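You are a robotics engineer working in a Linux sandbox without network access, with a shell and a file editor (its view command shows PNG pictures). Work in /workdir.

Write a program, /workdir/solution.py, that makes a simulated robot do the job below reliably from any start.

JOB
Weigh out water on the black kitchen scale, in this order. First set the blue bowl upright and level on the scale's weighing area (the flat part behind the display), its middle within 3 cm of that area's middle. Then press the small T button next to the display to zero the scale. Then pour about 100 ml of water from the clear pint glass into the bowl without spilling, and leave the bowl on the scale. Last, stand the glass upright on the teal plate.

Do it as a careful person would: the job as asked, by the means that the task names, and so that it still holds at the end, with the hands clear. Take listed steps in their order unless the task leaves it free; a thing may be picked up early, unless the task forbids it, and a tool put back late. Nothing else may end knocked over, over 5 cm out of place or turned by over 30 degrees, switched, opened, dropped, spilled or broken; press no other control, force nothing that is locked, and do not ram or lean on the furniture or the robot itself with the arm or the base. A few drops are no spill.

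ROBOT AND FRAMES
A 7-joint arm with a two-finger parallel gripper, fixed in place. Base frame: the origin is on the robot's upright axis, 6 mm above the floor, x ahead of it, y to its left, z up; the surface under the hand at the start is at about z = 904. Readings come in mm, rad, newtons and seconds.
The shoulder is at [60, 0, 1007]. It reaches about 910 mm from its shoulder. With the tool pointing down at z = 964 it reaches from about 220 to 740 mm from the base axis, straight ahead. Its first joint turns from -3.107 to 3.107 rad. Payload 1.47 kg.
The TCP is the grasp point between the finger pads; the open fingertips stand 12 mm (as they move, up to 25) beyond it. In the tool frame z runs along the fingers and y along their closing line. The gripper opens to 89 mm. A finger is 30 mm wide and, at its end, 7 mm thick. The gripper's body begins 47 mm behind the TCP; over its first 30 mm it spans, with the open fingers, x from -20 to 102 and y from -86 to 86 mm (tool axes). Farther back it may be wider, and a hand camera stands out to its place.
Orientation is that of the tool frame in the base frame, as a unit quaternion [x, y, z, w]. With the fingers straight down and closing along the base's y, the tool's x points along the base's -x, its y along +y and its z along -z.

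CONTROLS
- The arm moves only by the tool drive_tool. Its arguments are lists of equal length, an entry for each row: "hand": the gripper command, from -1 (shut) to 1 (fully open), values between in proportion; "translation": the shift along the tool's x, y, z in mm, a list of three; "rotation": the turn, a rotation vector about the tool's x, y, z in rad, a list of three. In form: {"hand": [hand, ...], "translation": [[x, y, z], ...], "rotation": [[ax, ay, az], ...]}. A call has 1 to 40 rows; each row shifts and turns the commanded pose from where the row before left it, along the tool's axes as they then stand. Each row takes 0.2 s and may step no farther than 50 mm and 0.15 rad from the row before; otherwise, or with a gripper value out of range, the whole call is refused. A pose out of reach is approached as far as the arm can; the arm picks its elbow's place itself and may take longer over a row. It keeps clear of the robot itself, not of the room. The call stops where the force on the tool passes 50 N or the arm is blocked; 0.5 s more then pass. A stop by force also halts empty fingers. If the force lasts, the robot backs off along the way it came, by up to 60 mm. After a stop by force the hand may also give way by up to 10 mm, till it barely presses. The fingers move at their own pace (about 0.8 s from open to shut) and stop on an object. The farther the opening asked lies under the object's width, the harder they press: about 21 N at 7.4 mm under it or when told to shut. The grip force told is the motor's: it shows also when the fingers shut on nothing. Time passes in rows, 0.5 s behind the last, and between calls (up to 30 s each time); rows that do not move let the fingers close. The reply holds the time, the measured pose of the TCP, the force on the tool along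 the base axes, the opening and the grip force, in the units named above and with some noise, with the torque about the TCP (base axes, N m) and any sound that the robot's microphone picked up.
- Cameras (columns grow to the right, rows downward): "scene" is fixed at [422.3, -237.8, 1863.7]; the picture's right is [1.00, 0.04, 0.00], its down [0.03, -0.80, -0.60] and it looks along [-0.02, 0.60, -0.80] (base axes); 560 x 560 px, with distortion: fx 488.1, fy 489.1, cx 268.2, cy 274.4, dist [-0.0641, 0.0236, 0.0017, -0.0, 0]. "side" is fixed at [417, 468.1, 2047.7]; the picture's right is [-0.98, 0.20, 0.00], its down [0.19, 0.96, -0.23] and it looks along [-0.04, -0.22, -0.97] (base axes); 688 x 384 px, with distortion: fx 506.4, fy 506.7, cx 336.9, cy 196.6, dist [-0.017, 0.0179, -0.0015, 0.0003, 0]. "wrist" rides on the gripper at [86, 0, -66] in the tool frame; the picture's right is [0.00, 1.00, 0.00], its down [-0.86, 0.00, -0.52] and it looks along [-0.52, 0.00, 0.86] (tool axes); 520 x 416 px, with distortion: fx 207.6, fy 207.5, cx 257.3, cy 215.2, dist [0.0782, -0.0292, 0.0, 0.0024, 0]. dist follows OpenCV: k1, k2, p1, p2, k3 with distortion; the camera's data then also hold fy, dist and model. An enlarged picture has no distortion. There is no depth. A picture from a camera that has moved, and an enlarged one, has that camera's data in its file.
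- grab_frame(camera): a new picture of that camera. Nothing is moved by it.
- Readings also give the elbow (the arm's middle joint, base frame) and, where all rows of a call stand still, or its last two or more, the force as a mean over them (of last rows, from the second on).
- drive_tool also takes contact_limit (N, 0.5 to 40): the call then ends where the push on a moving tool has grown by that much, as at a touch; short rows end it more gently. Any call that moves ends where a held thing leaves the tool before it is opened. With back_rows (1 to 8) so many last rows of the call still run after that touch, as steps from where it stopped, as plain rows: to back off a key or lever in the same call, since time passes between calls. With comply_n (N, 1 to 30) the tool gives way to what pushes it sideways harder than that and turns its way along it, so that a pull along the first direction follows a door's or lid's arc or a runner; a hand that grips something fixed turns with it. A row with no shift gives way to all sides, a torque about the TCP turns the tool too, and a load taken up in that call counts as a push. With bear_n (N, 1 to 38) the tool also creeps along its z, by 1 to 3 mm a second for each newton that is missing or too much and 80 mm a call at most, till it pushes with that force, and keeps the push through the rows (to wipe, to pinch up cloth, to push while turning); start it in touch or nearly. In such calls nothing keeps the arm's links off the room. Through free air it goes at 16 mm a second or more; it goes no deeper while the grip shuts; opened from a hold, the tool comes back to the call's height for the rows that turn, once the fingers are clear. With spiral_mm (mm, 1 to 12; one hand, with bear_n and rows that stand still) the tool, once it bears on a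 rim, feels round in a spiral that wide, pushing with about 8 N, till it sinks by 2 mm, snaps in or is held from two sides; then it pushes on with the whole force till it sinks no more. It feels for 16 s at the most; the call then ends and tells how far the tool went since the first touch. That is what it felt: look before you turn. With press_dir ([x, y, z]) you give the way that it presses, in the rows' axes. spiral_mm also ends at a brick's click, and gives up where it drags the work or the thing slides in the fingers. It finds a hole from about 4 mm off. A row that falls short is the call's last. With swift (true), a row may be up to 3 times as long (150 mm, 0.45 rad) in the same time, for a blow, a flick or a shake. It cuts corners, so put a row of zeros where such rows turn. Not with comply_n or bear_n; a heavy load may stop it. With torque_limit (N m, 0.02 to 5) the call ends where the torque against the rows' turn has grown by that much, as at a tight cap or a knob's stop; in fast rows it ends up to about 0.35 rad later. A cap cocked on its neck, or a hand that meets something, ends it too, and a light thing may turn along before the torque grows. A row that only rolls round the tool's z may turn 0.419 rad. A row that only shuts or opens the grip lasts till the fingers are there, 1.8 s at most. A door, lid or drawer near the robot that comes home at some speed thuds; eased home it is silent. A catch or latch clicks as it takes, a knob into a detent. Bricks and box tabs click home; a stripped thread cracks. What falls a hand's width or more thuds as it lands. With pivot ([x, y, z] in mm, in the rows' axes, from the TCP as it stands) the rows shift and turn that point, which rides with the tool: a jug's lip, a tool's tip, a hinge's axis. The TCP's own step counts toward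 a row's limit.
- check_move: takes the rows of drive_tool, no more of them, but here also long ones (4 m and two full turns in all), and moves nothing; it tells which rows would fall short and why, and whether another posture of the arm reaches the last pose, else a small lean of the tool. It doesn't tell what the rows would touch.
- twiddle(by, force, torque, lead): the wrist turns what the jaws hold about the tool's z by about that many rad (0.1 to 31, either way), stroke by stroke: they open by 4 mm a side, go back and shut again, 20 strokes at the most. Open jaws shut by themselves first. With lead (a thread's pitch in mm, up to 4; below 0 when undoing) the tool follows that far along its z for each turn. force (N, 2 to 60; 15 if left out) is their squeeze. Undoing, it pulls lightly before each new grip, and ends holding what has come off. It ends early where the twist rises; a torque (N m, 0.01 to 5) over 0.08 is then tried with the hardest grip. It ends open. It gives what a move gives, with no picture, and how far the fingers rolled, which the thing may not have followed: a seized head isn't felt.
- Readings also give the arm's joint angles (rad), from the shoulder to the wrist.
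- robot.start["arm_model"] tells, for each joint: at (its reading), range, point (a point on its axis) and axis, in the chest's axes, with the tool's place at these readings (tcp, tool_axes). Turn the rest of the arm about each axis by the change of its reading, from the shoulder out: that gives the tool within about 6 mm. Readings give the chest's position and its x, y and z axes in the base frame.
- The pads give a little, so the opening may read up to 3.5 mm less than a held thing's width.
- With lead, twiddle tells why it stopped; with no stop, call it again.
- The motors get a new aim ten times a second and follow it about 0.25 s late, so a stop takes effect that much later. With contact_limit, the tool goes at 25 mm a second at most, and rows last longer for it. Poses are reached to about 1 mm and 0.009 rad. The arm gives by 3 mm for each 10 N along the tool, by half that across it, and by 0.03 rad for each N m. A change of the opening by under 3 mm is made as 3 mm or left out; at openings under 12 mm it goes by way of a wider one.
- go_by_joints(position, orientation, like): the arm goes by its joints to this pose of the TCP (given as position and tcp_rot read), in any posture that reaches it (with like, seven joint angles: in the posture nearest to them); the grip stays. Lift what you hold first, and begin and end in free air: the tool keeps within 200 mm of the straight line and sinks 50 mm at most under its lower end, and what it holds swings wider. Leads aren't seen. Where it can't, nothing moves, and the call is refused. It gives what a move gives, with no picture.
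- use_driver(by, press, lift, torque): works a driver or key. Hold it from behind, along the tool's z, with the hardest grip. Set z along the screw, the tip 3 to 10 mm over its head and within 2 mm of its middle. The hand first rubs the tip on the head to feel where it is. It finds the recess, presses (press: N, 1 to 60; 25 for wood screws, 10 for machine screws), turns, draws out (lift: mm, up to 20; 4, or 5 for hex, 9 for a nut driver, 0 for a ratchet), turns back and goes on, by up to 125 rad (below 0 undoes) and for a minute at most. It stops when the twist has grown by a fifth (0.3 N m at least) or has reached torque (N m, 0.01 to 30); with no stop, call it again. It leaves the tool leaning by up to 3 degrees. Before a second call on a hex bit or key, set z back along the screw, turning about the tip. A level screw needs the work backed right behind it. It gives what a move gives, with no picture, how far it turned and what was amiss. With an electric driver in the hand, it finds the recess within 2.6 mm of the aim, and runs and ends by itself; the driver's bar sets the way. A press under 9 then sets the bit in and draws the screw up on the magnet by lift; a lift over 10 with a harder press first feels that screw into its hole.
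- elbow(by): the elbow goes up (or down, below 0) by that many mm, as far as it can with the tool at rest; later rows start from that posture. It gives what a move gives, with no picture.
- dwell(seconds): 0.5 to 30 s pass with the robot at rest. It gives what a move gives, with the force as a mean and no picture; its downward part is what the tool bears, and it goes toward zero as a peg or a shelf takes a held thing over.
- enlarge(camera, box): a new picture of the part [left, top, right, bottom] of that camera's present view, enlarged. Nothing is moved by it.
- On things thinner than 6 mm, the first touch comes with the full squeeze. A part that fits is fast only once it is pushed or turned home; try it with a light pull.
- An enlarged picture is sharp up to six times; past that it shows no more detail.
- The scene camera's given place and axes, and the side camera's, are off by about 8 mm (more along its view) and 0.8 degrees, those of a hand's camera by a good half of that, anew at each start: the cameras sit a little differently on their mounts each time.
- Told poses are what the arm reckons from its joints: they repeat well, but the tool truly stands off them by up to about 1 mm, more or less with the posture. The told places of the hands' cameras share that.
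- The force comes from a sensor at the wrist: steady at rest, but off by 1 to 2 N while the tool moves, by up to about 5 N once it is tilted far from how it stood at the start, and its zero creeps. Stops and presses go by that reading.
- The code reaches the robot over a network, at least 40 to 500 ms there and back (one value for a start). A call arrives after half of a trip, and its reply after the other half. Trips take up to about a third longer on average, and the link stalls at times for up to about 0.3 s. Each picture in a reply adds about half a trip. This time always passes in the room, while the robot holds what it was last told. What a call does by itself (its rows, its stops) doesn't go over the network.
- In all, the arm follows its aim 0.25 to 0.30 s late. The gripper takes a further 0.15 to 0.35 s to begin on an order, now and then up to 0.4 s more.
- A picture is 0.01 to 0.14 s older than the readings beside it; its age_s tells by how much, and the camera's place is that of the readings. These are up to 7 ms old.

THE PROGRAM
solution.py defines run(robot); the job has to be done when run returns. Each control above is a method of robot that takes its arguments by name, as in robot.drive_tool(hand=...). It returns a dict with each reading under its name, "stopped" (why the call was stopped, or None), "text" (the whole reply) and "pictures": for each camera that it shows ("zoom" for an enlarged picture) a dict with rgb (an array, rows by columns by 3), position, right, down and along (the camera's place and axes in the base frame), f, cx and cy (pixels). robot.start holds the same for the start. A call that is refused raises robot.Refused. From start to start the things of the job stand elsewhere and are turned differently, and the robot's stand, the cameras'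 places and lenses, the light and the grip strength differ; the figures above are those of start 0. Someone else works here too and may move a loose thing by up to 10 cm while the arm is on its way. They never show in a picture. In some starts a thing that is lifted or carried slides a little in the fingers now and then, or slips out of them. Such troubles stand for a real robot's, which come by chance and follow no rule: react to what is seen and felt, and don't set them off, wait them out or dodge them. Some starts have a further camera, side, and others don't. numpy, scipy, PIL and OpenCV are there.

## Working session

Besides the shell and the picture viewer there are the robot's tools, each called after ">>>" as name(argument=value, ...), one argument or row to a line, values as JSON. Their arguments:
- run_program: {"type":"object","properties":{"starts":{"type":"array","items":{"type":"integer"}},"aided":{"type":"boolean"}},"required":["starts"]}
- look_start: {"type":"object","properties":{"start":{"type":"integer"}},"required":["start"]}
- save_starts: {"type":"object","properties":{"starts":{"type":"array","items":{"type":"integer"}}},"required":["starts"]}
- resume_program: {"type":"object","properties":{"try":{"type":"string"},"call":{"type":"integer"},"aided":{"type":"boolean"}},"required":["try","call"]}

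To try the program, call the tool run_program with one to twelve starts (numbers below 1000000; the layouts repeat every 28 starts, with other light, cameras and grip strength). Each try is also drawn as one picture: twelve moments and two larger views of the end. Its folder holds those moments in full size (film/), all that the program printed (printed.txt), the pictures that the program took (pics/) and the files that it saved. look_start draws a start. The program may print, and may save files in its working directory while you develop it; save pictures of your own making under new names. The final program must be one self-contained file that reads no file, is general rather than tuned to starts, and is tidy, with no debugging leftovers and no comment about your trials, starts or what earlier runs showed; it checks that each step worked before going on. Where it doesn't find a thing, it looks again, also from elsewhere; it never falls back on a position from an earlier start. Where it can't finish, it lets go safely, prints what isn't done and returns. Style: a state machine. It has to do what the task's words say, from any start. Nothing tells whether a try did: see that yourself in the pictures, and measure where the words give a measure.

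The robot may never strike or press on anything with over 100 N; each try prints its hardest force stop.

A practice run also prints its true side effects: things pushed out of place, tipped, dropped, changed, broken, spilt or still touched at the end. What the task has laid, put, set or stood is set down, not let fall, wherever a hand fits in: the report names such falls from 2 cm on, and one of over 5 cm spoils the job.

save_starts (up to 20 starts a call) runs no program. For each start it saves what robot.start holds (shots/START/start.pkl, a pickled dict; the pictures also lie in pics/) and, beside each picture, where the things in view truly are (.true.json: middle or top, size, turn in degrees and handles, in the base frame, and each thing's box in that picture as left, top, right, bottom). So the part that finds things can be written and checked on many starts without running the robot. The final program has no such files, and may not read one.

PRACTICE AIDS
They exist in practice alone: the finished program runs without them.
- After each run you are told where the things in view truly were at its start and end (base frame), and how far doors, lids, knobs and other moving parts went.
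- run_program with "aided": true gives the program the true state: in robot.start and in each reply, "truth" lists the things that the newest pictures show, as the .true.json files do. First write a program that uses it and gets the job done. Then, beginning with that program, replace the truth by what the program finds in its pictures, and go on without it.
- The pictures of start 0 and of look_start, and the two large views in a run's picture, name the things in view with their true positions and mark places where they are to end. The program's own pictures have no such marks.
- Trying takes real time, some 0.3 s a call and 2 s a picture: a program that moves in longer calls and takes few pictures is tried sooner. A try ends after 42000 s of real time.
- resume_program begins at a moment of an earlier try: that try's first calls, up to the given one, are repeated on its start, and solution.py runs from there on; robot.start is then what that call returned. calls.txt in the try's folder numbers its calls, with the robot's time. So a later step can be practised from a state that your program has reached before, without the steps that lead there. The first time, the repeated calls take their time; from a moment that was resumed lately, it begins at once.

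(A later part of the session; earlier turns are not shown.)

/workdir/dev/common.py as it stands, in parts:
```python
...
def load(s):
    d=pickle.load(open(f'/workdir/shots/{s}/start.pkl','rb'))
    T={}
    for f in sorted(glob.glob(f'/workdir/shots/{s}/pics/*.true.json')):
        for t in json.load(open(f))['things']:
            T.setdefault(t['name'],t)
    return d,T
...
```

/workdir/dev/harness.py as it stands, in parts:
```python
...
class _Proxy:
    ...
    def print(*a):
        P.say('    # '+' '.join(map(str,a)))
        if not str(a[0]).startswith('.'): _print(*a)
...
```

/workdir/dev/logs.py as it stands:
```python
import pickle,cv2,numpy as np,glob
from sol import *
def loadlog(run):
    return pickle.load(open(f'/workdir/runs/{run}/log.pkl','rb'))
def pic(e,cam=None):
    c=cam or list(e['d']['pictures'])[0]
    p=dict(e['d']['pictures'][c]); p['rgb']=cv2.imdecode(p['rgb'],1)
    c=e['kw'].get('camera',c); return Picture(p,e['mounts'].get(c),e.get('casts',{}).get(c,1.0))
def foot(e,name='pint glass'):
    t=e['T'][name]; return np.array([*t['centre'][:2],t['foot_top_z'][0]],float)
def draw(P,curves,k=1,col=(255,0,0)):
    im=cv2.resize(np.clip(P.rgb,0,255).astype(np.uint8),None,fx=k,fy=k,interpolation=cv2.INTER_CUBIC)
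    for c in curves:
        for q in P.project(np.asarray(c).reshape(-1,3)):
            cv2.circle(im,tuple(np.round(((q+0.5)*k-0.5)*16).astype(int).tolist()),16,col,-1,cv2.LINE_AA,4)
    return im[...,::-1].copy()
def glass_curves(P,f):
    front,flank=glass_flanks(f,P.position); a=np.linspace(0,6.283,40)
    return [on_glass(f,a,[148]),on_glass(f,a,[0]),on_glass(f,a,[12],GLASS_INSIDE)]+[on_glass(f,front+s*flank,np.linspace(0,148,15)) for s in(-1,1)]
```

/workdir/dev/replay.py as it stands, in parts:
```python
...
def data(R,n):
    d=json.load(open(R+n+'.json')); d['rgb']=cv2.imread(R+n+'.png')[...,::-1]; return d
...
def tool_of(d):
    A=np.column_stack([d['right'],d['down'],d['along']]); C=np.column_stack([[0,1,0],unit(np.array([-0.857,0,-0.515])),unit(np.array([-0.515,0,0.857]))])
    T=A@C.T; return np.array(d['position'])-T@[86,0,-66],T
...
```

>>> run_program(
  starts=[128,129,130,131,132,133,134,135,136,137,138,139],
)

```text
start 128: the program ran to its end; ended at 170 s after 120 calls; force stops 0; side effects: none; picture: runs/022_start128/film.png
truly, at the start (base frame, mm): prep bowl middle [131.0, 636.0, 949.0], turned -68.0 degrees; kitchen scale pan top [344.0, 517.0, 931.0], turned -46.0 degrees; kitchen scale tare button middle [308.0, 405.0, 932.0], slid to -0.0 (shut 0.0, open 2.0); pint glass middle [536.0, 167.0, 987.0], turned 55.0 degrees; side plate middle [693.0, 504.0, 923.0], turned 121.0 degrees; kitchen scale middle [331.0, 504.0, 922.0], turned -46.0 degrees
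truly, at the end (base frame, mm): prep bowl middle [348.0, 515.0, 967.0], turned -93.0 degrees; kitchen scale pan top [344.0, 517.0, 931.0], turned -46.0 degrees; kitchen scale tare button middle [308.0, 405.0, 932.0], slid to -0.0 (shut 0.0, open 2.0); pint glass middle [693.0, 503.0, 993.0], turned 64.0 degrees; side plate middle [693.0, 504.0, 923.0], turned 121.0 degrees; kitchen scale middle [331.0, 504.0, 922.0], turned -46.0 degrees
truly, parts that move: kitchen scale tare button slides from 0 (shut) to 2 (open) mm: -0 at the start, -0 to 1.4 on the way, -0 at the end; soap dispenser pump slides from 0 (shut) to 13 (open) mm: -0 at the start, -0 to -0 on the way, -0 at the end
The scale shows 100 g.
The scale shows 100 g.

start 129: the program ran to its end; ended at 162 s after 137 calls; force stops 0; side effects: none; picture: runs/022_start129/film.png
truly, at the start (base frame, mm): prep bowl middle [178.0, 494.0, 952.0], turned 30.0 degrees; kitchen scale pan top [373.0, 376.0, 934.0], turned -51.0 degrees; kitchen scale tare button middle [326.0, 268.0, 935.0], slid to -0.0 (shut 0.0, open 2.0); pint glass middle [470.0, 225.0, 991.0], turned 126.0 degrees; side plate middle [661.0, 276.0, 926.0], turned -124.0 degrees
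truly, at the end (base frame, mm): prep bowl middle [375.0, 376.0, 970.0], turned 12.0 degrees; kitchen scale pan top [373.0, 376.0, 934.0], turned -51.0 degrees; kitchen scale tare button middle [326.0, 268.0, 935.0], slid to -0.0 (shut 0.0, open 2.0); pint glass middle [660.0, 274.0, 997.0], turned 111.0 degrees; side plate middle [661.0, 276.0, 926.0], turned -124.0 degrees; kitchen scale middle [359.0, 365.0, 925.0], turned -51.0 degrees
truly, parts that move: kitchen scale tare button slides from 0 (shut) to 2 (open) mm: -0 at the start, -0 to 0.9 on the way, -0 at the end
Trouble: the bowl has been moved.
The scale shows 97 g.
The scale shows 97 g.

start 130: the program ran to its end; ended at 321 s after 204 calls; force stops 0; side effects: none; picture: runs/022_start130/film.png
truly, at the start (base frame, mm): prep bowl middle [578.0, -188.0, 953.0], turned -75.0 degrees; kitchen scale pan top [454.0, -386.0, 935.0], turned -134.0 degrees; kitchen scale tare button middle [340.0, -354.0, 936.0], slid to -0.0 (shut 0.0, open 2.0); pint glass middle [233.0, -638.0, 991.0], turned -69.0 degrees; side plate middle [613.0, -574.0, 927.0], turned -71.0 degrees; kitchen scale middle [441.0, -373.0, 926.0], turned -134.0 degrees
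truly, at the end (base frame, mm): prep bowl middle [455.0, -386.0, 971.0], turned -83.0 degrees; kitchen scale pan top [454.0, -386.0, 935.0], turned -134.0 degrees; kitchen scale tare button middle [341.0, -354.0, 936.0], slid to -0.0 (shut 0.0, open 2.0); pint glass middle [610.0, -574.0, 997.0], turned -14.0 degrees; side plate middle [613.0, -574.0, 927.0], turned -71.0 degrees; kitchen scale middle [441.0, -373.0, 926.0], turned -134.0 degrees
truly, parts that move: kitchen scale tare button slides from 0 (shut) to 2 (open) mm: -0 at the start, -0 to 1.2 on the way, -0 at the end; soap dispenser pump slides from 0 (shut) to 13 (open) mm: -0 at the start, -0 to -0 on the way, -0 at the end
Trouble: the glass has shifted in the fingers.
Trouble: the glass has shifted in the fingers.
The scale shows 97 g.
The scale shows 97 g.

start 131: the program ran to its end; ended at 198 s after 136 calls; force stops 0; side effects: none; picture: runs/022_start131/film.png
truly, at the start (base frame, mm): prep bowl middle [109.0, 555.0, 942.0], turned -44.0 degrees; kitchen scale pan top [337.0, 453.0, 924.0], turned -42.0 degrees; kitchen scale tare button middle [309.0, 339.0, 925.0], slid to -0.0 (shut 0.0, open 2.0); pint glass middle [343.0, 147.0, 981.0], turned 83.0 degrees; side plate middle [781.0, 296.0, 916.0], turned 72.0 degrees; kitchen scale middle [325.0, 439.0, 915.0], turned -42.0 degrees
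truly, at the end (base frame, mm): prep bowl middle [338.0, 453.0, 960.0], turned -56.0 degrees; kitchen scale pan top [337.0, 453.0, 924.0], turned -42.0 degrees; kitchen scale tare button middle [309.0, 339.0, 925.0], slid to -0.0 (shut 0.0, open 2.0); pint glass middle [779.0, 295.0, 987.0], turned 52.0 degrees; side plate middle [781.0, 296.0, 916.0], turned 72.0 degrees; kitchen scale middle [325.0, 439.0, 915.0], turned -42.0 degrees
truly, parts that move: kitchen scale tare button slides from 0 (shut) to 2 (open) mm: -0 at the start, -0 to 1.3 on the way, -0 at the end
Trouble: the bowl has been moved.
The scale shows 97 g.
The scale shows 97 g.

start 132: the program ran to its end; ended at 584 s after 305 calls; force stops 0; side effects: water glass is still touched; picture: runs/022_start132/film.png
truly, at the start (base frame, mm): prep bowl middle [151.0, 675.0, 942.0], turned -178.0 degrees; kitchen scale pan top [335.0, 545.0, 924.0], turned -48.0 degrees; kitchen scale tare button middle [295.0, 435.0, 925.0], slid to -0.0 (shut 0.0, open 2.0); pint glass middle [526.0, 233.0, 980.0], turned 72.0 degrees; side plate middle [664.0, 517.0, 916.0], turned -36.0 degrees
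truly, at the end (base frame, mm): prep bowl middle [339.0, 544.0, 960.0], turned 159.0 degrees; kitchen scale pan top [335.0, 545.0, 924.0], turned -48.0 degrees; kitchen scale tare button middle [295.0, 435.0, 925.0], slid to -0.0 (shut 0.0, open 2.0); pint glass middle [532.0, 240.0, 1039.0], turned 78.0 degrees; side plate middle [664.0, 517.0, 916.0], turned -36.0 degrees; kitchen scale middle [322.0, 533.0, 915.0], turned -48.0 degrees
truly, parts that move: kitchen scale tare button slides from 0 (shut) to 2 (open) mm: -0 at the start, -0 to 0.9 on the way, -0 at the end; soap dispenser pump slides from 0 (shut) to 13 (open) mm: -0 at the start, -0 to -0 on the way, -0 at the end
Trouble: the glass has shifted in the fingers.
Trouble: the glass has shifted in the fingers.
Trouble: the glass has shifted in the fingers.
The scale shows 105 g.
Trouble: the glass did not come to rest.
Trouble: the glass did not come to rest.
Trouble: the glass did not come to rest.
Trouble: the glass did not come to rest.
Trouble: the glass did not come to rest.
Trouble: the glass did not come to rest.
Trouble: the glass did not come to rest.
Trouble: the glass did not come to rest.
Trouble: the glass did not come to rest.
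Not done: stand the glass on the plate.

start 133: the program ran to its end; ended at 176 s after 120 calls; force stops 0; side effects: none; picture: runs/022_start133/film.png
truly, at the start (base frame, mm): prep bowl middle [138.0, 534.0, 939.0], turned -69.0 degrees; kitchen scale pan top [318.0, 427.0, 921.0], turned -46.0 degrees; kitchen scale tare button middle [281.0, 315.0, 922.0], slid to -0.0 (shut 0.0, open 2.0); pint glass middle [596.0, 100.0, 977.0], turned 158.0 degrees; side plate middle [709.0, 271.0, 913.0], turned -87.0 degrees; kitchen scale middle [305.0, 414.0, 912.0], turned -46.0 degrees
truly, at the end (base frame, mm): prep bowl middle [321.0, 427.0, 957.0], turned -93.0 degrees; kitchen scale pan top [318.0, 427.0, 921.0], turned -46.0 degrees; kitchen scale tare button middle [281.0, 315.0, 922.0], slid to -0.0 (shut 0.0, open 2.0); pint glass middle [706.0, 269.0, 983.0], turned 159.0 degrees; side plate middle [709.0, 271.0, 913.0], turned -87.0 degrees; kitchen scale middle [305.0, 414.0, 912.0], turned -46.0 degrees
truly, parts that move: kitchen scale tare button slides from 0 (shut) to 2 (open) mm: -0 at the start, -0 to 1 on the way, -0 at the end
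The scale shows 102 g.
The scale shows 102 g.

start 134: the program ran to its end; ended at 172 s after 137 calls; force stops 0; side effects: none; picture: runs/022_start134/film.png
truly, at the start (base frame, mm): prep bowl middle [117.0, 527.0, 939.0], turned -44.0 degrees; kitchen scale pan top [353.0, 421.0, 921.0], turned -43.0 degrees; kitchen scale tare button middle [323.0, 308.0, 923.0], slid to -0.0 (shut 0.0, open 2.0); pint glass middle [538.0, 76.0, 978.0], turned -146.0 degrees; side plate middle [528.0, 601.0, 913.0], turned 35.0 degrees
truly, at the end (base frame, mm): prep bowl middle [357.0, 420.0, 957.0], turned -70.0 degrees; kitchen scale pan top [353.0, 421.0, 921.0], turned -43.0 degrees; kitchen scale tare button middle [323.0, 308.0, 923.0], slid to -0.0 (shut 0.0, open 2.0); pint glass middle [529.0, 599.0, 984.0], turned -104.0 degrees; side plate middle [528.0, 601.0, 913.0], turned 35.0 degrees; kitchen scale middle [341.0, 408.0, 912.0], turned -43.0 degrees
truly, parts that move: kitchen scale tare button slides from 0 (shut) to 2 (open) mm: -0 at the start, -0 to 0.7 on the way, -0 at the end
Trouble: the bowl has been moved.
The scale shows 101 g.
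The scale shows 101 g.

start 135: the program ran to its end; ended at 194 s after 123 calls; force stops 0; side effects: none; picture: runs/022_start135/film.png
truly, at the start (base frame, mm): prep bowl middle [88.0, 632.0, 952.0], turned 135.0 degrees; kitchen scale pan top [314.0, 520.0, 934.0], turned -44.0 degrees; kitchen scale tare button middle [282.0, 407.0, 935.0], slid to -0.0 (shut 0.0, open 2.0); pint glass middle [326.0, 190.0, 990.0], turned -52.0 degrees; side plate middle [772.0, 379.0, 926.0], turned -133.0 degrees; kitchen scale middle [302.0, 507.0, 925.0], turned -44.0 degrees
truly, at the end (base frame, mm): prep bowl middle [309.0, 522.0, 970.0], turned 117.0 degrees; kitchen scale pan top [314.0, 520.0, 934.0], turned -44.0 degrees; kitchen scale tare button middle [282.0, 407.0, 935.0], slid to -0.0 (shut 0.0, open 2.0); pint glass middle [770.0, 377.0, 996.0], turned -80.0 degrees; side plate middle [772.0, 379.0, 926.0], turned -133.0 degrees; kitchen scale middle [302.0, 507.0, 925.0], turned -44.0 degrees
truly, parts that move: kitchen scale tare button slides from 0 (shut) to 2 (open) mm: -0 at the start, -0 to 1 on the way, -0 at the end
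The scale shows 103 g.
The scale shows 103 g.

start 136: the program ran to its end; ended at 194 s after 120 calls; force stops 0; side effects: none; picture: runs/022_start136/film.png
truly, at the start (base frame, mm): prep bowl middle [502.0, 362.0, 944.0], turned 72.0 degrees; kitchen scale pan top [635.0, 166.0, 927.0], turned -87.0 degrees; kitchen scale tare button middle [533.0, 106.0, 928.0], slid to -0.0 (shut 0.0, open 2.0); pint glass middle [568.0, -207.0, 983.0], turned -72.0 degrees; side plate middle [836.0, -171.0, 918.0], turned -114.0 degrees
truly, at the end (base frame, mm): prep bowl middle [636.0, 164.0, 962.0], turned 47.0 degrees; kitchen scale pan top [635.0, 166.0, 927.0], turned -87.0 degrees; kitchen scale tare button middle [533.0, 106.0, 928.0], slid to -0.0 (shut 0.0, open 2.0); pint glass middle [834.0, -171.0, 989.0], turned -73.0 degrees; side plate middle [836.0, -171.0, 918.0], turned -114.0 degrees; kitchen scale middle [617.0, 165.0, 918.0], turned -87.0 degrees
truly, parts that move: kitchen scale tare button slides from 0 (shut) to 2 (open) mm: -0 at the start, -0 to 1 on the way, -0 at the end
The scale shows 99 g.
The scale shows 99 g.

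start 137: the program ran to its end; ended at 181 s after 145 calls; force stops 0; side effects: none; picture: runs/022_start137/film.png
truly, at the start (base frame, mm): prep bowl middle [199.0, 519.0, 942.0], turned 113.0 degrees; kitchen scale pan top [368.0, 387.0, 924.0], turned -48.0 degrees; kitchen scale tare button middle [327.0, 277.0, 925.0], slid to -0.0 (shut 0.0, open 2.0); pint glass middle [328.0, 152.0, 980.0], turned -37.0 degrees; side plate middle [602.0, 189.0, 916.0], turned -115.0 degrees; kitchen scale middle [355.0, 375.0, 915.0], turned -48.0 degrees
truly, at the end (base frame, mm): prep bowl middle [367.0, 388.0, 960.0], turned 91.0 degrees; kitchen scale pan top [368.0, 387.0, 924.0], turned -48.0 degrees; kitchen scale tare button middle [327.0, 277.0, 925.0], slid to -0.0 (shut 0.0, open 2.0); pint glass middle [599.0, 186.0, 986.0], turned -80.0 degrees; side plate middle [602.0, 189.0, 916.0], turned -115.0 degrees; kitchen scale middle [355.0, 375.0, 915.0], turned -48.0 degrees
truly, parts that move: kitchen scale tare button slides from 0 (shut) to 2 (open) mm: -0 at the start, -0 to 0.8 on the way, -0 at the end
The scale shows 99 g.
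Trouble: the bowl is no longer before the hand.
The scale shows 99 g.

start 138: the program ran to its end; ended at 236 s after 174 calls; force stops 0; side effects: none; picture: runs/022_start138/film.png
truly, at the start (base frame, mm): prep bowl middle [489.0, -448.0, 949.0], turned -175.0 degrees; kitchen scale pan top [239.0, -486.0, 931.0], turned 177.0 degrees; kitchen scale tare button middle [189.0, -379.0, 932.0], slid to -0.0 (shut 0.0, open 2.0); pint glass middle [26.0, -361.0, 987.0], turned 32.0 degrees; side plate middle [80.0, -796.0, 923.0], turned 2.0 degrees
truly, at the end (base frame, mm): prep bowl middle [241.0, -485.0, 967.0], turned 178.0 degrees; kitchen scale pan top [239.0, -486.0, 931.0], turned 177.0 degrees; kitchen scale tare button middle [190.0, -379.0, 932.0], slid to -0.0 (shut 0.0, open 2.0); pint glass middle [83.0, -798.0, 993.0], turned 24.0 degrees; side plate middle [80.0, -796.0, 923.0], turned 2.0 degrees; kitchen scale middle [240.0, -468.0, 922.0], turned 177.0 degrees
truly, parts that move: kitchen scale tare button slides from 0 (shut) to 2 (open) mm: -0 at the start, -0 to 1.1 on the way, -0 at the end; soap dispenser pump slides from 0 (shut) to 13 (open) mm: -0 at the start, -0 to -0 on the way, -0 at the end
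The scale shows 86 g.
The scale shows 99 g.
The scale shows 99 g.

start 139: the program ran to its end; ended at 203 s after 120 calls; force stops 0; side effects: none; picture: runs/022_start139/film.png
truly, at the start (base frame, mm): prep bowl middle [192.0, 516.0, 943.0], turned 14.0 degrees; kitchen scale pan top [391.0, 396.0, 925.0], turned -47.0 degrees; kitchen scale tare button middle [352.0, 285.0, 926.0], slid to -0.0 (shut 0.0, open 2.0); pint glass middle [582.0, 9.0, 981.0], turned -79.0 degrees; side plate middle [635.0, 521.0, 917.0], turned -98.0 degrees; kitchen scale middle [378.0, 384.0, 916.0], turned -47.0 degrees
truly, at the end (base frame, mm): prep bowl middle [385.0, 401.0, 961.0], turned -4.0 degrees; kitchen scale pan top [391.0, 396.0, 925.0], turned -47.0 degrees; kitchen scale tare button middle [352.0, 285.0, 926.0], slid to -0.0 (shut 0.0, open 2.0); pint glass middle [635.0, 519.0, 987.0], turned -60.0 degrees; side plate middle [635.0, 521.0, 917.0], turned -98.0 degrees; kitchen scale middle [378.0, 384.0, 916.0], turned -47.0 degrees
truly, parts that move: kitchen scale tare button slides from 0 (shut) to 2 (open) mm: -0 at the start, -0 to 0.7 on the way, -0 at the end
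The scale shows 101 g.
The scale shows 101 g.
```

```bash
cd /workdir; ls runs/022_start132 runs/022_start132/pics | head -20; cut -c1-170 runs/022_start132/calls.txt | sed -n 150,240p; cat dev/replay.py
```

```text
runs/022_start132:
calls.txt
film
film.png
pics
printed.txt
solution.py

runs/022_start132/pics:
000_scene.json
000_scene.png
000_side.json
000_side.png
000_wrist.json
000_wrist.png
001_scene.json
001_scene.png
002_side.json
002_side.png
003_wrist.json
150 261.9 s grab_frame
151 264.8 s go_by_joints
152 265.3 s grab_frame
153 268.2 s go_by_joints
154 268.7 s grab_frame
155 271.5 s go_by_joints
156 273.1 s drive_tool
157 273.6 s grab_frame
158 276.9 s drive_tool
159 277.4 s grab_frame
160 279.8 s drive_tool
161 280.2 s grab_frame
162 282.6 s drive_tool
163 283.1 s grab_frame
164 286.1 s drive_tool
165 286.7 s grab_frame
166 289.5 s drive_tool
167 290.0 s grab_frame
168 294.1 s drive_tool
169 297.0 s drive_tool
170 300.6 s drive_tool
171 301.2 s grab_frame
172 302.0 s grab_frame
173 307.7 s drive_tool
174 308.2 s grab_frame
175 309.0 s grab_frame
176 310.3 s grab_frame
177 311.7 s grab_frame
178 314.3 s drive_tool
179 319.1 s drive_tool
180 319.5 s grab_frame
181 322.5 s drive_tool
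182 323.0 s grab_frame
183 329.0 s drive_tool
184 331.0 s drive_tool
185 333.9 s drive_tool
186 336.4 s drive_tool
187 338.8 s go_by_joints
188 339.3 s grab_frame
189 341.9 s go_by_joints
190 342.4 s grab_frame
191 343.2 s grab_frame
192 343.9 s enlarge
193 344.6 s grab_frame
194 345.3 s enlarge
195 346.0 s grab_frame
196 348.8 s go_by_joints
197 349.3 s grab_frame
198 353.0 s go_by_joints
199 353.5 s grab_frame
200 356.4 s go_by_joints
201 357.9 s drive_tool
202 358.4 s grab_frame
203 361.1 s drive_tool
204 361.5 s grab_frame
205 363.9 s drive_tool
206 364.4 s grab_frame
207 367.0 s drive_tool
208 367.5 s grab_frame
209 370.4 s drive_tool
210 370.9 s grab_frame
211 373.7 s drive_tool
212 374.2 s grab_frame
213 378.4 s drive_tool
214 381.1 s drive_tool
215 384.7 s drive_tool
216 385.2 s grab_frame
217 386.0 s grab_frame
218 391.6 s drive_tool
219 392.1 s grab_frame
220 392.8 s grab_frame
221 396.6 s drive_tool
222 403.1 s drive_tool
223 406.1 s drive_tool
224 406.7 s grab_frame
225 411.5 s drive_tool
226 412.1 s grab_frame
227 412.8 s enlarge
228 413.5 s enlarge
229 414.2 s enlarge
230 416.4 s drive_tool
231 416.8 s grab_frame
232 417.5 s enlarge
233 418.2 s enlarge
234 418.9 s enlarge
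235 421.8 s drive_tool
236 422.3 s grab_frame
237 423.0 s enlarge
238 423.7 s enlarge
239 424.5 s enlarge
240 425.3 s grab_frame
from sol import *; import json,glob,sys
def data(R,n):
    d=json.load(open(R+n+'.json')); d['rgb']=cv2.imread(R+n+'.png')[...,::-1]; return d
def eyes_of(R,z):
    class Rb: start={'pictures':{}}
    E=Eyes(Rb); views=[]
    for f in sorted(glob.glob(R+'0[0-2]*_zoom.png')):
        P=Picture(data(R,f.split('/')[-1][:-4]))
        if P.position[2]>1450: continue
        sc=find_scale(P,z); views.append(view_of_marks(P,sc))
    return E,E.fit_wrist([v for v in views if v],sc)
def tool_of(d):
    A=np.column_stack([d['right'],d['down'],d['along']]); C=np.column_stack([[0,1,0],unit(np.array([-0.857,0,-0.515])),unit(np.array([-0.515,0,0.857]))])
    T=A@C.T; return np.array(d['position'])-T@[86,0,-66],T
if __name__=='__main__':
    R='/workdir/runs/017_start104/pics/'
    E,sc=eyes_of(R,918); print(sc.pan,E.mounts)
    P=E.corrected('wrist',data(R,'092_zoom')); g=find_glass(P,np.array([526,233,sc.pan[2]-18]),12); print(g,water_in_glass(P,g),[np.round(water_line(P,g+d),3) for d in grid(*[(-1.5,0,1.5)]*2).reshape(-1,3)])
    for n in (103,108,113,120,124,129):
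        d=data(R,'%d_wrist'%n); t=tool_of(d); print(n,t[0].round(),height_of_grip(E.corrected('wrist',d),t,66,120))
```

View /workdir/runs/022_start132/film.png

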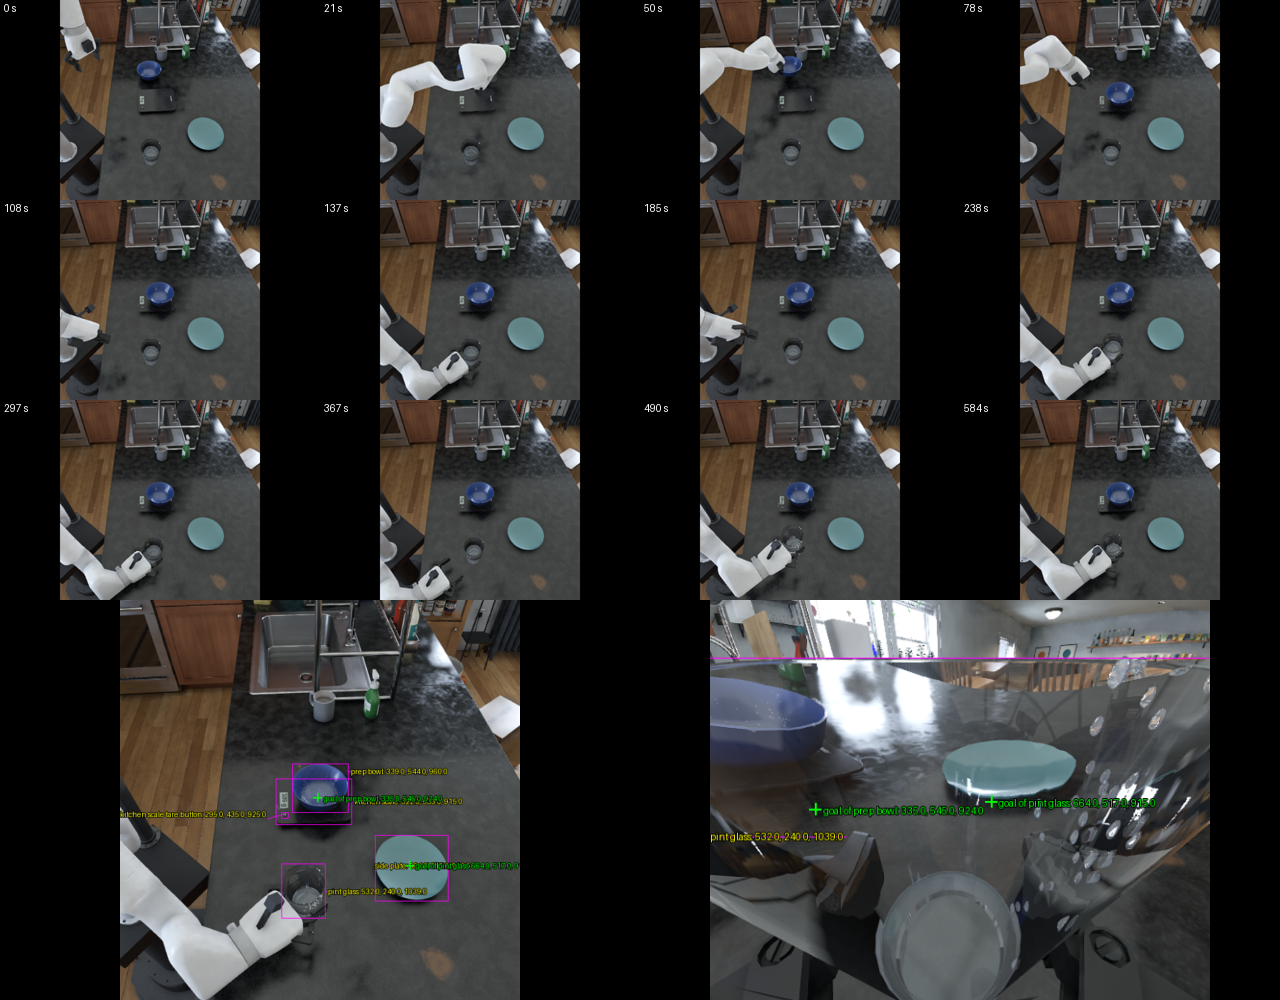

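```bash
cd /workdir/dev; cat > /tmp/v.py <<'E'
import sys; sys.path.insert(0,'/workdir/dev')
from replay import *
R='/workdir/runs/022_start132/pics/'
fs=sorted(glob.glob(R+'*_wrist.png'))
for f in fs:
    n=f.split('/')[-1][:-4]; d=data(R,n); t=tool_of(d)
    if abs(t[1][2,2])<0.2 and int(n[:3])>80: print(n,t[0].round(),round(np.degrees(np.arctan2(t[1][1,2],t[1][0,2]))),'roll',round(np.degrees(np.arcsin(t[1][2,1]))),end=' | ')
print(json.load(open(R+'100_wrist.json')) if glob.glob(R+'100_wrist.json') else '')
E
python3 /tmp/v.py; cat mont.py; ls /workdir/runs/022_start132/pics | wc -l
```

```text
084_wrist [ 497.  122. 1158.] 77 roll 0 | 086_wrist [ 496.  123. 1093.] 76 roll 0 | 088_wrist [ 497.  122. 1038.] 77 roll -1 | 091_wrist [497. 122. 979.] 76 roll 0 | 093_wrist [497. 122. 979.] 76 roll 0 | 096_wrist [506. 148. 978.] 76 roll 0 | 098_wrist [512. 173. 978.] 76 roll 0 | 104_wrist [ 528.  231. 1101.] 77 roll 0 | 106_wrist [ 528.  231. 1101.] 77 roll 0 | 107_wrist [ 528.  231. 1101.] 77 roll 0 | 110_wrist [ 527.  231. 1133.] 77 roll 0 | 113_wrist [ 527.  232. 1050.] 77 roll 0 | 136_wrist [ 504.  132. 1158.] 77 roll 0 | 138_wrist [ 503.  132. 1093.] 77 roll 0 | 141_wrist [ 504.  131. 1038.] 77 roll 0 | 143_wrist [503. 132. 978.] 77 roll 0 | 145_wrist [511. 158. 979.] 77 roll 0 | 147_wrist [517. 181. 978.] 77 roll 0 | 153_wrist [ 532.  240. 1100.] 77 roll 0 | 157_wrist [ 292.  512. 1102.] 122 roll 0 | 158_wrist [ 292.  512. 1102.] 122 roll 0 | 159_wrist [ 292.  512. 1102.] 122 roll 0 | 162_wrist [ 531.  241. 1104.] 78 roll 0 | 165_wrist [ 531.  241. 1021.] 77 roll 0 | 187_wrist [ 503.  132. 1157.] 77 roll 0 | 189_wrist [ 504.  132. 1094.] 77 roll 0 | 192_wrist [ 504.  131. 1038.] 77 roll 0 | 194_wrist [504. 131. 979.] 77 roll 0 | 196_wrist [512. 159. 978.] 77 roll 0 |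 198_wrist [519. 183. 978.] 77 roll 0 | 204_wrist [ 533.  241. 1101.] 77 roll 0 | 207_wrist [ 291.  510. 1103.] 123 roll 0 | 208_wrist [ 291.  510. 1103.] 123 roll 0 | 209_wrist [ 291.  510. 1103.] 123 roll 0 | 213_wrist [ 534.  243. 1104.] 78 roll 0 | 215_wrist [ 532.  241. 1022.] 77 roll 0 | 237_wrist [ 506.  135. 1158.] 77 roll 0 | 239_wrist [ 506.  135. 1093.] 77 roll 0 | 241_wrist [ 506.  135. 1038.] 77 roll 0 | 243_wrist [506. 135. 978.] 78 roll 0 | 246_wrist [514. 162. 978.] 77 roll 0 | 248_wrist [521. 185. 978.] 77 roll 0 | 253_wrist [ 533.  244. 1101.] 78 roll 0 | 257_wrist [ 290.  510. 1103.] 123 roll 0 | 261_wrist [ 289.  510. 1103.] 123 roll 0 | 263_wrist [ 414.  275. 1129.] 67 roll 0 | 269_wrist [ 414.  277. 1128.] 66 roll 0 | 274_wrist [ 492.  381. 1128.] 97 roll 0 | 278_wrist [ 492.  381. 1128.] 97 roll 0 | 280_wrist [ 639.  494. 1149.] 81 roll 0 | 283_wrist [ 662.  515. 1110.] 81 roll 0 | 287_wrist [ 662.  515. 1067.] 80 roll 0 | 289_wrist [ 662.  515. 1012.] 81 roll 0 | 292_wrist [ 533.  244. 1151.] 78 roll 0 | 294_wrist [ 534.  245. 1087.] 78 roll 0 | 297_wrist [ 534.  245. 1031.] 78 roll 0 | 300_wrist [ 533.  244. 1176.] 78 roll 0 | 302_wrist [ 534.  244. 1087.] 78 roll 0 | 304_wrist [ 534.  244. 1031.] 78 roll 0 | 307_wrist [ 534.  244. 1176.] 78 roll 0 | 310_wrist [ 533.  244. 1089.] 78 roll 0 | 312_wrist [ 533.  244. 1031.] 78 roll 0 | 315_wrist [ 534.  245. 1175.] 78 roll 0 | 317_wrist [ 534.  244. 1101.] 78 roll 0 | 319_wrist [ 534.  244. 1044.] 78 roll 0 | 323_wrist [ 533.  245. 1185.] 78 roll 0 | 325_wrist [ 533.  244. 1101.] 78 roll 0 | 327_wrist [ 534.  243. 1036.] 78 roll 0 | 330_wrist [ 533.  243. 1182.] 78 roll 0 | 332_wrist [ 533.  244. 1101.] 78 roll 0 | 335_wrist [ 533.  245. 1037.] 78 roll 0 | 338_wrist [ 534.  244. 1181.] 78 roll 0 | 340_wrist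 [ 534.  244. 1101.] 78 roll 0 | 342_wrist [ 534.  244. 1044.] 78 roll 0 | 345_wrist [ 533.  244. 1183.] 78 roll 0 | 347_wrist [ 533.  244. 1100.] 78 roll 0 | 
import sys,cv2,numpy as np
def mont(ims,cols=3,w=520,h=416,out='/tmp/m.png',labels=None):
    T=[]
    for i,im in enumerate(ims):
        s=min(w/im.shape[1],h/im.shape[0]); r=cv2.resize(im,None,fx=s,fy=s,interpolation=cv2.INTER_AREA if s<1 else cv2.INTER_CUBIC)
        if r.ndim==2: r=np.dstack([r]*3)
        t=np.zeros((h,w,3),np.uint8); t[:r.shape[0],:r.shape[1]]=r[:h,:w]
        if labels: cv2.putText(t,str(labels[i]),(3,14),0,0.45,(0,255,255),1)
        T.append(t)
    while len(T)%cols: T.append(np.zeros((h,w,3),np.uint8))
    cv2.imwrite(out,np.vstack([np.hstack(T[i:i+cols]) for i in range(0,len(T),cols)]))
if __name__=='__main__':
    cols,w,h=map(int,sys.argv[1:4]); F=sys.argv[4:]
    mont([cv2.imread(f) for f in F],cols,w,h,labels=[f.split('/')[-1] for f in F])
322
```

```bash
cd /workdir/runs/022_start132/pics; python3 /workdir/dev/mont.py 4 440 352 $(for n in 104 113 153 158 204 208 253 257 261 263 278 280 283 287 289 347; do echo ${n}_wrist.png; done)
```

```text
(no output)
```

View /tmp/m.png

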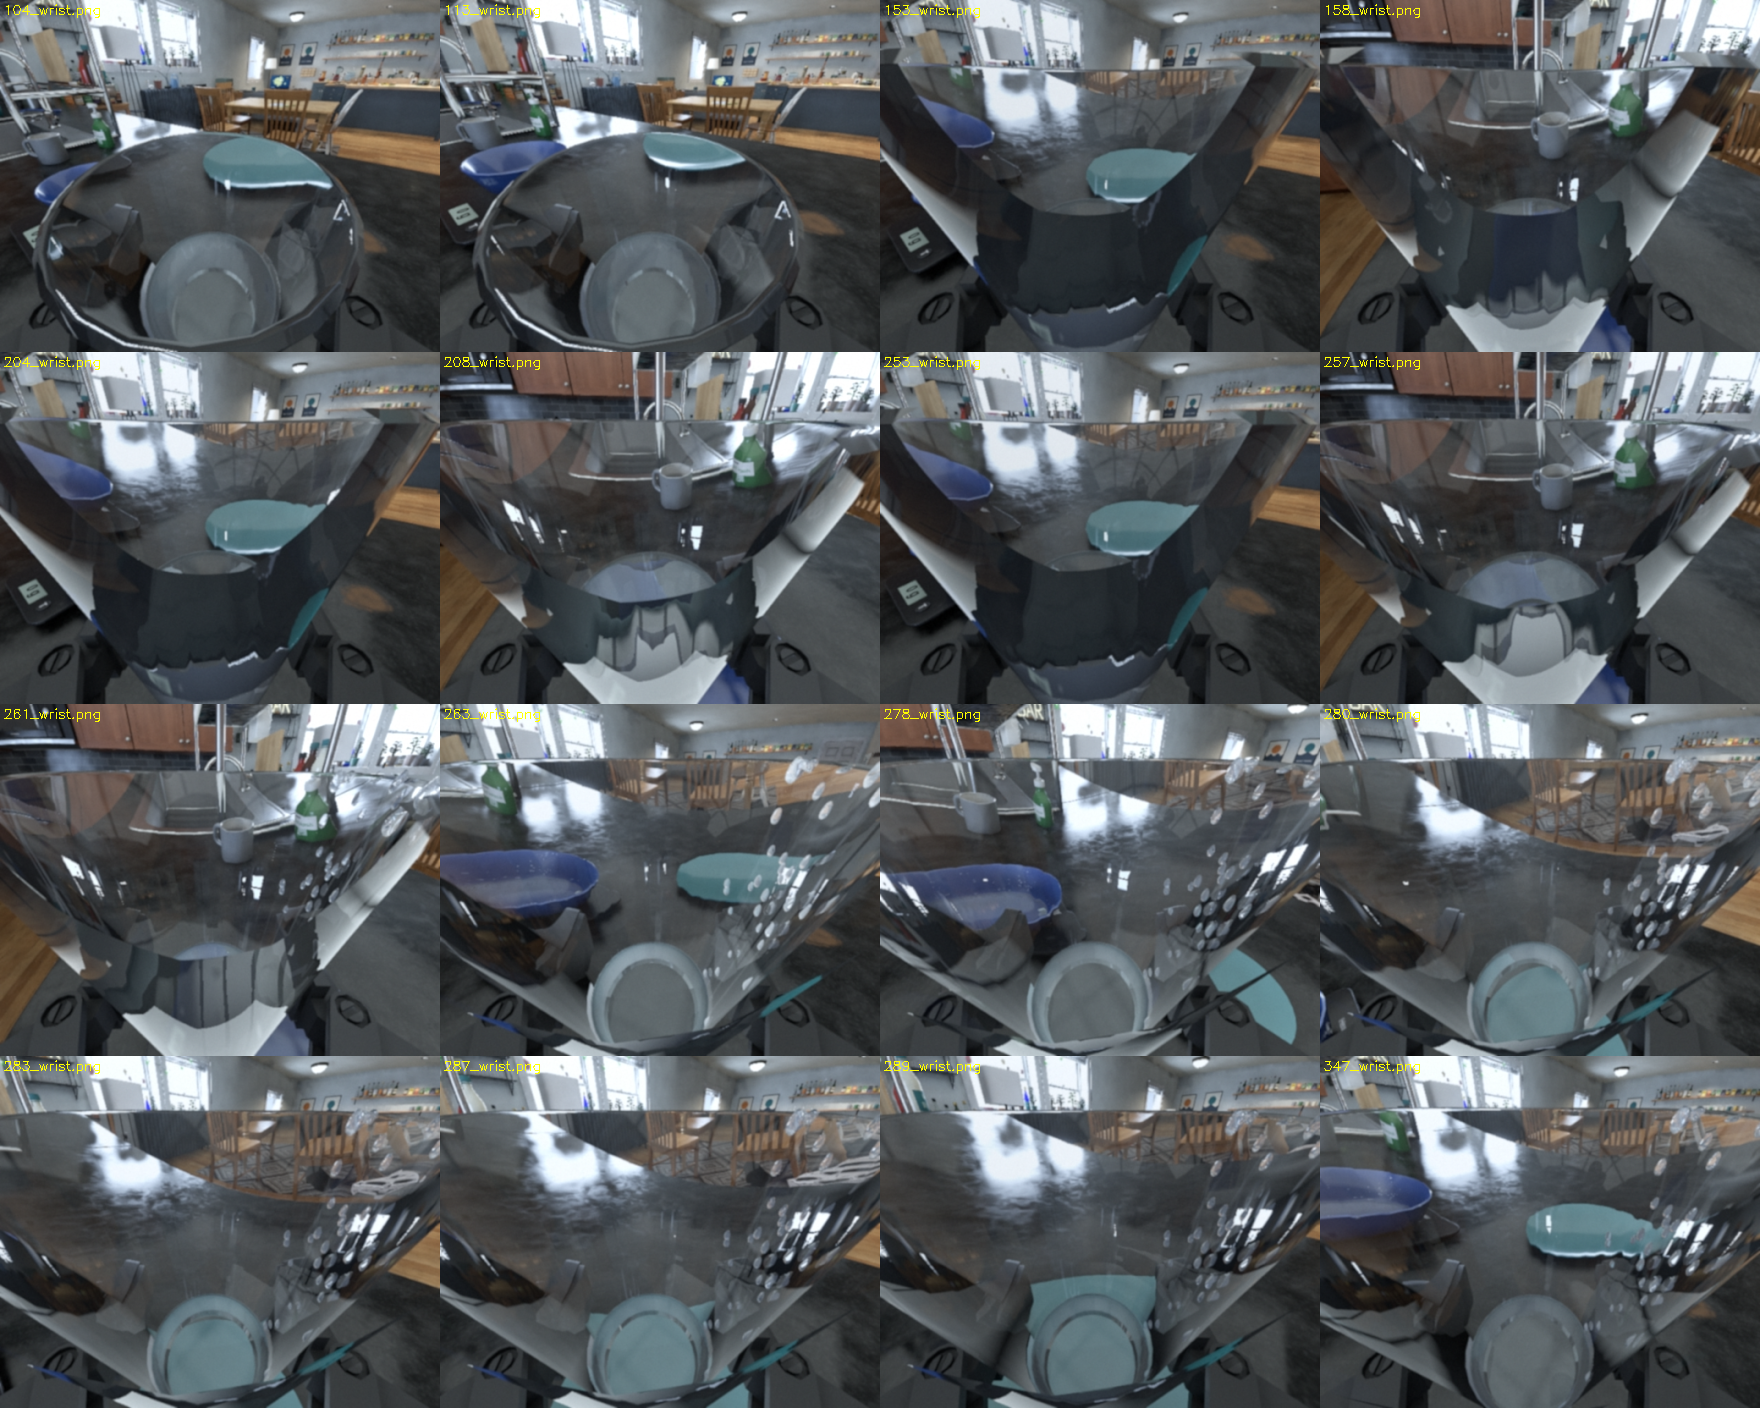

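```bash
cd /workdir/dev; cat > /tmp/v.py <<'E'
import sys; sys.path.insert(0,'/workdir/dev')
from logs import *
import os
rows=[]
for r in sorted(glob.glob('/workdir/runs/0*/log.pkl')):
    run=r.split('/')[-2]
    if int(run[:3])<11: continue
    try: L=loadlog(run)
    except Exception as e: continue
    for i,e in enumerate(L):
        if 'pick_glass>take_up' in e['where'] and 'take_up' not in L[i-1]['where'] and 'pint glass' in e['T']:
            d=e['d']; A=Rotation.from_quat(d['tcp_rot']).as_matrix(); b=np.degrees(np.arctan2(A[1,2],A[0,2]))
            t0=L[i-1]['T']['pint glass']; t1=e['T']['pint glass']
            off=(np.array(t1['centre'])-d['position'])@A
            tl=[];j=i+1
            while j<len(L) and 'let_go' not in L[j]['where']:
                x=L[j]
                if 'tcp_rot' in x['d'] and 'pint glass' in x['fresh'] and abs(Rotation.from_quat(x['d']['tcp_rot']).as_matrix()[2,1])<0.03: tl.append((x['T']['pint glass'].get('tilt',0),x['d']['gripper_width']))
                j+=1
            rows.append((t0['yaw']-b,t1['yaw']-b,d['gripper_width'],d['grasp_force'],off[2],max([t[0] for t in tl] or [0]),tl[-1][1] if tl else 0,run))
print(L[i]['T']['pint glass'])
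A=np.array([r[:7] for r in rows]); ok=A[:,2]<75.5
for n in range(4,33):
    z=np.exp(1j*np.radians(A[ok,1])*n); w=A[ok,2]-A[ok,2].mean(); print(n,round(abs((z*w).sum())/np.abs(w).sum(),2),end='; ')
pickle.dump(rows,open('/tmp/rows.pkl','wb'))
E
python3 /tmp/v.py
```

```text
{'name': 'pint glass', 'centre': [610.0, 626.0, 992.0], 'size': [86.0, 82.0, 148.0], 'yaw': 33.0, 'tilt': 0, 'foot_top_z': [918.0, 1066.0]}
4 0.18; 5 0.18; 6 0.14; 7 0.17; 8 0.3; 9 0.46; 10 0.71; 11 0.23; 12 0.06; 13 0.27; 14 0.2; 15 0.11; 16 0.37; 17 0.25; 18 0.11; 19 0.24; 20 0.4; 21 0.28; 22 0.16; 23 0.05; 24 0.09; 25 0.17; 26 0.16; 27 0.1; 28 0.25; 29 0.26; 30 0.17; 31 0.18; 32 0.14; 
```

```bash
cd /workdir/dev; python3 - <<'E'
import pickle,numpy as np
R=pickle.load(open('/tmp/rows.pkl','rb'))
for r in sorted(R,key=lambda r:r[0]%36):
    print('%5.1f %5.1f w%.1f f%.0f off%5.1f tilt%2d wend%.1f %s'%(r[0]%36,r[1]%36,*r[2:7],r[7][1:].replace('_start','-')))
E
```

```text
  0.2  35.2 w71.7 f27 off  2.2 tilt 6 wend70.7 21-116
  0.9  35.9 w71.1 f28 off -1.6 tilt 0 wend71.1 16-41
  1.2   0.2 w71.2 f28 off -0.1 tilt 6 wend70.8 13-23
  1.9  35.9 w71.0 f28 off -0.9 tilt 1 wend71.0 19-36
  2.0  36.0 w71.2 f24 off -0.6 tilt 2 wend71.2 21-119
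  2.1   1.1 w71.2 f28 off -2.1 tilt 0 wend71.2 21-120
  2.2  35.2 w71.0 f28 off -0.2 tilt 7 wend71.0 14-36
  2.8   1.8 w71.6 f24 off -0.8 tilt 0 wend71.6 21-119
  3.2   3.2 w72.4 f28 off  1.5 tilt 0 wend72.0 14-35
  3.6   2.6 w72.0 f24 off -2.6 tilt 0 wend72.0 21-119
  4.7   3.7 w72.4 f28 off  2.1 tilt 6 wend71.7 21-116
  5.0   4.0 w72.4 f23 off -1.3 tilt 0 wend72.4 21-119
  5.7   4.7 w72.9 f25 off  2.1 tilt 7 wend72.5 21-125
  6.1   6.1 w73.2 f27 off  1.1 tilt 0 wend73.2 21-126
  6.4   5.4 w72.9 f28 off -0.4 tilt 0 wend72.9 12-15
  6.9   5.9 w75.3 f28 off 11.7 tilt 1 wend75.3 21-126
  8.1   8.1 w73.3 f28 off -1.0 tilt 1 wend73.3 13-24
  8.4   7.4 w73.1 f28 off -0.3 tilt 0 wend73.1 12-18
  9.0   7.0 w73.1 f28 off -0.7 tilt 0 wend73.1 21-124
  9.5   9.5 w76.3 f23 off 11.1 tilt 1 wend76.3 16-14
 11.0   9.0 w73.5 f20 off -2.1 tilt 0 wend73.5 12-17
 11.0  10.0 w73.6 f20 off -2.6 tilt 0 wend73.6 16-45
 11.2  10.2 w73.9 f27 off  1.2 tilt 1 wend71.6 12-13
 11.2  10.2 w74.1 f25 off -0.8 tilt 0 wend74.1 13-22
 11.7  11.7 w74.5 f28 off  0.2 tilt 0 wend74.5 14-38
 11.8  10.8 w74.0 f22 off -0.7 tilt 1 wend74.0 14-37
 11.8  10.8 w74.0 f23 off -0.5 tilt 0 wend74.0 16-37
 11.8  11.8 w74.3 f25 off  2.7 tilt 1 wend73.6 21-125
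 12.0  12.0 w74.0 f28 off -1.9 tilt 0 wend74.0 21-121
 12.1  12.1 w74.4 f28 off  2.1 tilt 0 wend73.5 16-30
 12.3  11.3 w76.8 f28 off  1.8 tilt 1 wend75.9 19-114
 12.3  10.3 w74.1 f28 off  3.3 tilt 1 wend72.8 21-116
 12.5  12.5 w74.4 f28 off  2.1 tilt 1 wend74.1 14-30
 13.2  13.2 w74.5 f28 off  0.0 tilt 0 wend74.5 13-27
 14.1  13.1 w79.2 f28 off -0.1 tilt 1 wend79.2 19-111
 14.2  14.2 w77.3 f23 off 11.0 tilt 1 wend76.6 12-14
 14.3  13.3 w74.5 f23 off -1.2 tilt 1 wend73.8 16-14
 14.4  14.4 w74.5 f23 off -1.4 tilt 0 wend74.5 12-14
 14.4  13.4 w74.4 f23 off -1.9 tilt 2 wend72.4 21-119
 14.6  14.6 w74.5 f23 off -0.3 tilt 1 wend73.8 14-14
 14.7  14.7 w74.5 f28 off -2.0 tilt 0 wend74.5 19-34
 14.9  14.9 w74.8 f28 off -0.7 tilt 1 wend74.0 14-34
 15.3  15.3 w74.5 f28 off -1.2 tilt 1 wend73.7 16-34
 15.5  15.5 w74.8 f28 off  0.1 tilt 0 wend74.5 16-43
 15.7  14.7 w74.4 f24 off -1.0 tilt 1 wend74.4 21-119
 20.1  20.1 w74.8 f28 off  4.9 tilt 1 wend72.4 13-26
 21.3  21.3 w74.9 f28 off -1.5 tilt 0 wend74.9 16-44
 21.6  20.6 w74.8 f22 off  1.4 tilt 1 wend77.2 12-25
 22.2  23.2 w74.4 f28 off  0.5 tilt 1 wend74.4 12-16
 22.6  20.6 w74.5 f27 off -0.6 tilt 1 wend74.5 21-123
 22.8  22.8 w74.7 f28 off -0.2 tilt 1 wend74.1 14-39
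 25.3  23.3 w74.4 f28 off -0.1 tilt 1 wend74.4 19-21
 25.4  24.4 w74.4 f28 off -0.9 tilt 6 wend73.9 13-21
 25.7  25.7 w74.0 f25 off -2.3 tilt 1 wend73.3 14-32
 25.9  24.9 w74.4 f28 off  3.7 tilt 0 wend74.4 21-115
 25.9  25.9 w74.2 f28 off -1.2 tilt 0 wend74.2 12-10
 26.3  26.3 w74.0 f28 off -0.0 tilt 1 wend72.8 21-122
 26.5  25.5 w74.0 f28 off  1.7 tilt 0 wend74.0 21-115
 26.6  26.6 w74.1 f24 off  0.9 tilt 1 wend72.4 16-47
 27.1  27.1 w74.1 f28 off  0.6 tilt 0 wend74.1 14-31
 27.8  27.8 w73.6 f28 off -0.0 tilt 0 wend73.2 16-46
 28.3  28.3 w73.6 f28 off  2.4 tilt 4 wend80.3 13-26
 29.3  28.3 w73.6 f26 off  2.1 tilt 4 wend71.2 21-117
 29.5  29.5 w73.1 f27 off  0.9 tilt 0 wend73.1 14-33
 30.6  30.6 w77.2 f28 off  0.0 tilt 1 wend77.2 19-112
 31.4  31.4 w72.8 f28 off  0.9 tilt 0 wend72.8 19-104
 31.6  31.6 w72.4 f28 off -1.0 tilt 6 wend71.2 16-42
 31.6  31.6 w72.4 f28 off -2.5 tilt 0 wend72.4 19-42
 31.7  31.7 w72.8 f26 off  0.9 tilt 0 wend72.8 13-20
 31.8  30.8 w71.2 f28 off  0.2 tilt 0 wend71.2 19-113
 32.2  32.2 w72.4 f28 off  2.8 tilt 0 wend72.4 21-118
 32.2  30.2 w72.9 f26 off  1.9 tilt 5 wend71.3 16-29
 32.4  31.4 w72.4 f28 off -1.6 tilt 0 wend72.4 16-42
 32.5  31.5 w72.9 f26 off  2.8 tilt 1 wend72.9 19-29
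 33.2  33.2 w72.1 f28 off  1.7 tilt 1 wend72.1 21-118
 34.3  33.3 w72.0 f28 off  0.3 tilt 5 wend71.5 13-28
 34.4  34.4 w71.6 f24 off  0.2 tilt 4 wend71.2 21-119
 34.8  34.8 w71.2 f24 off -1.4 tilt 4 wend71.2 21-119
 35.9  34.9 w71.2 f23 off -0.6 tilt 6 wend74.4 21-119
 36.0  35.0 w71.2 f24 off -1.3 tilt 0 wend71.2 21-119
```

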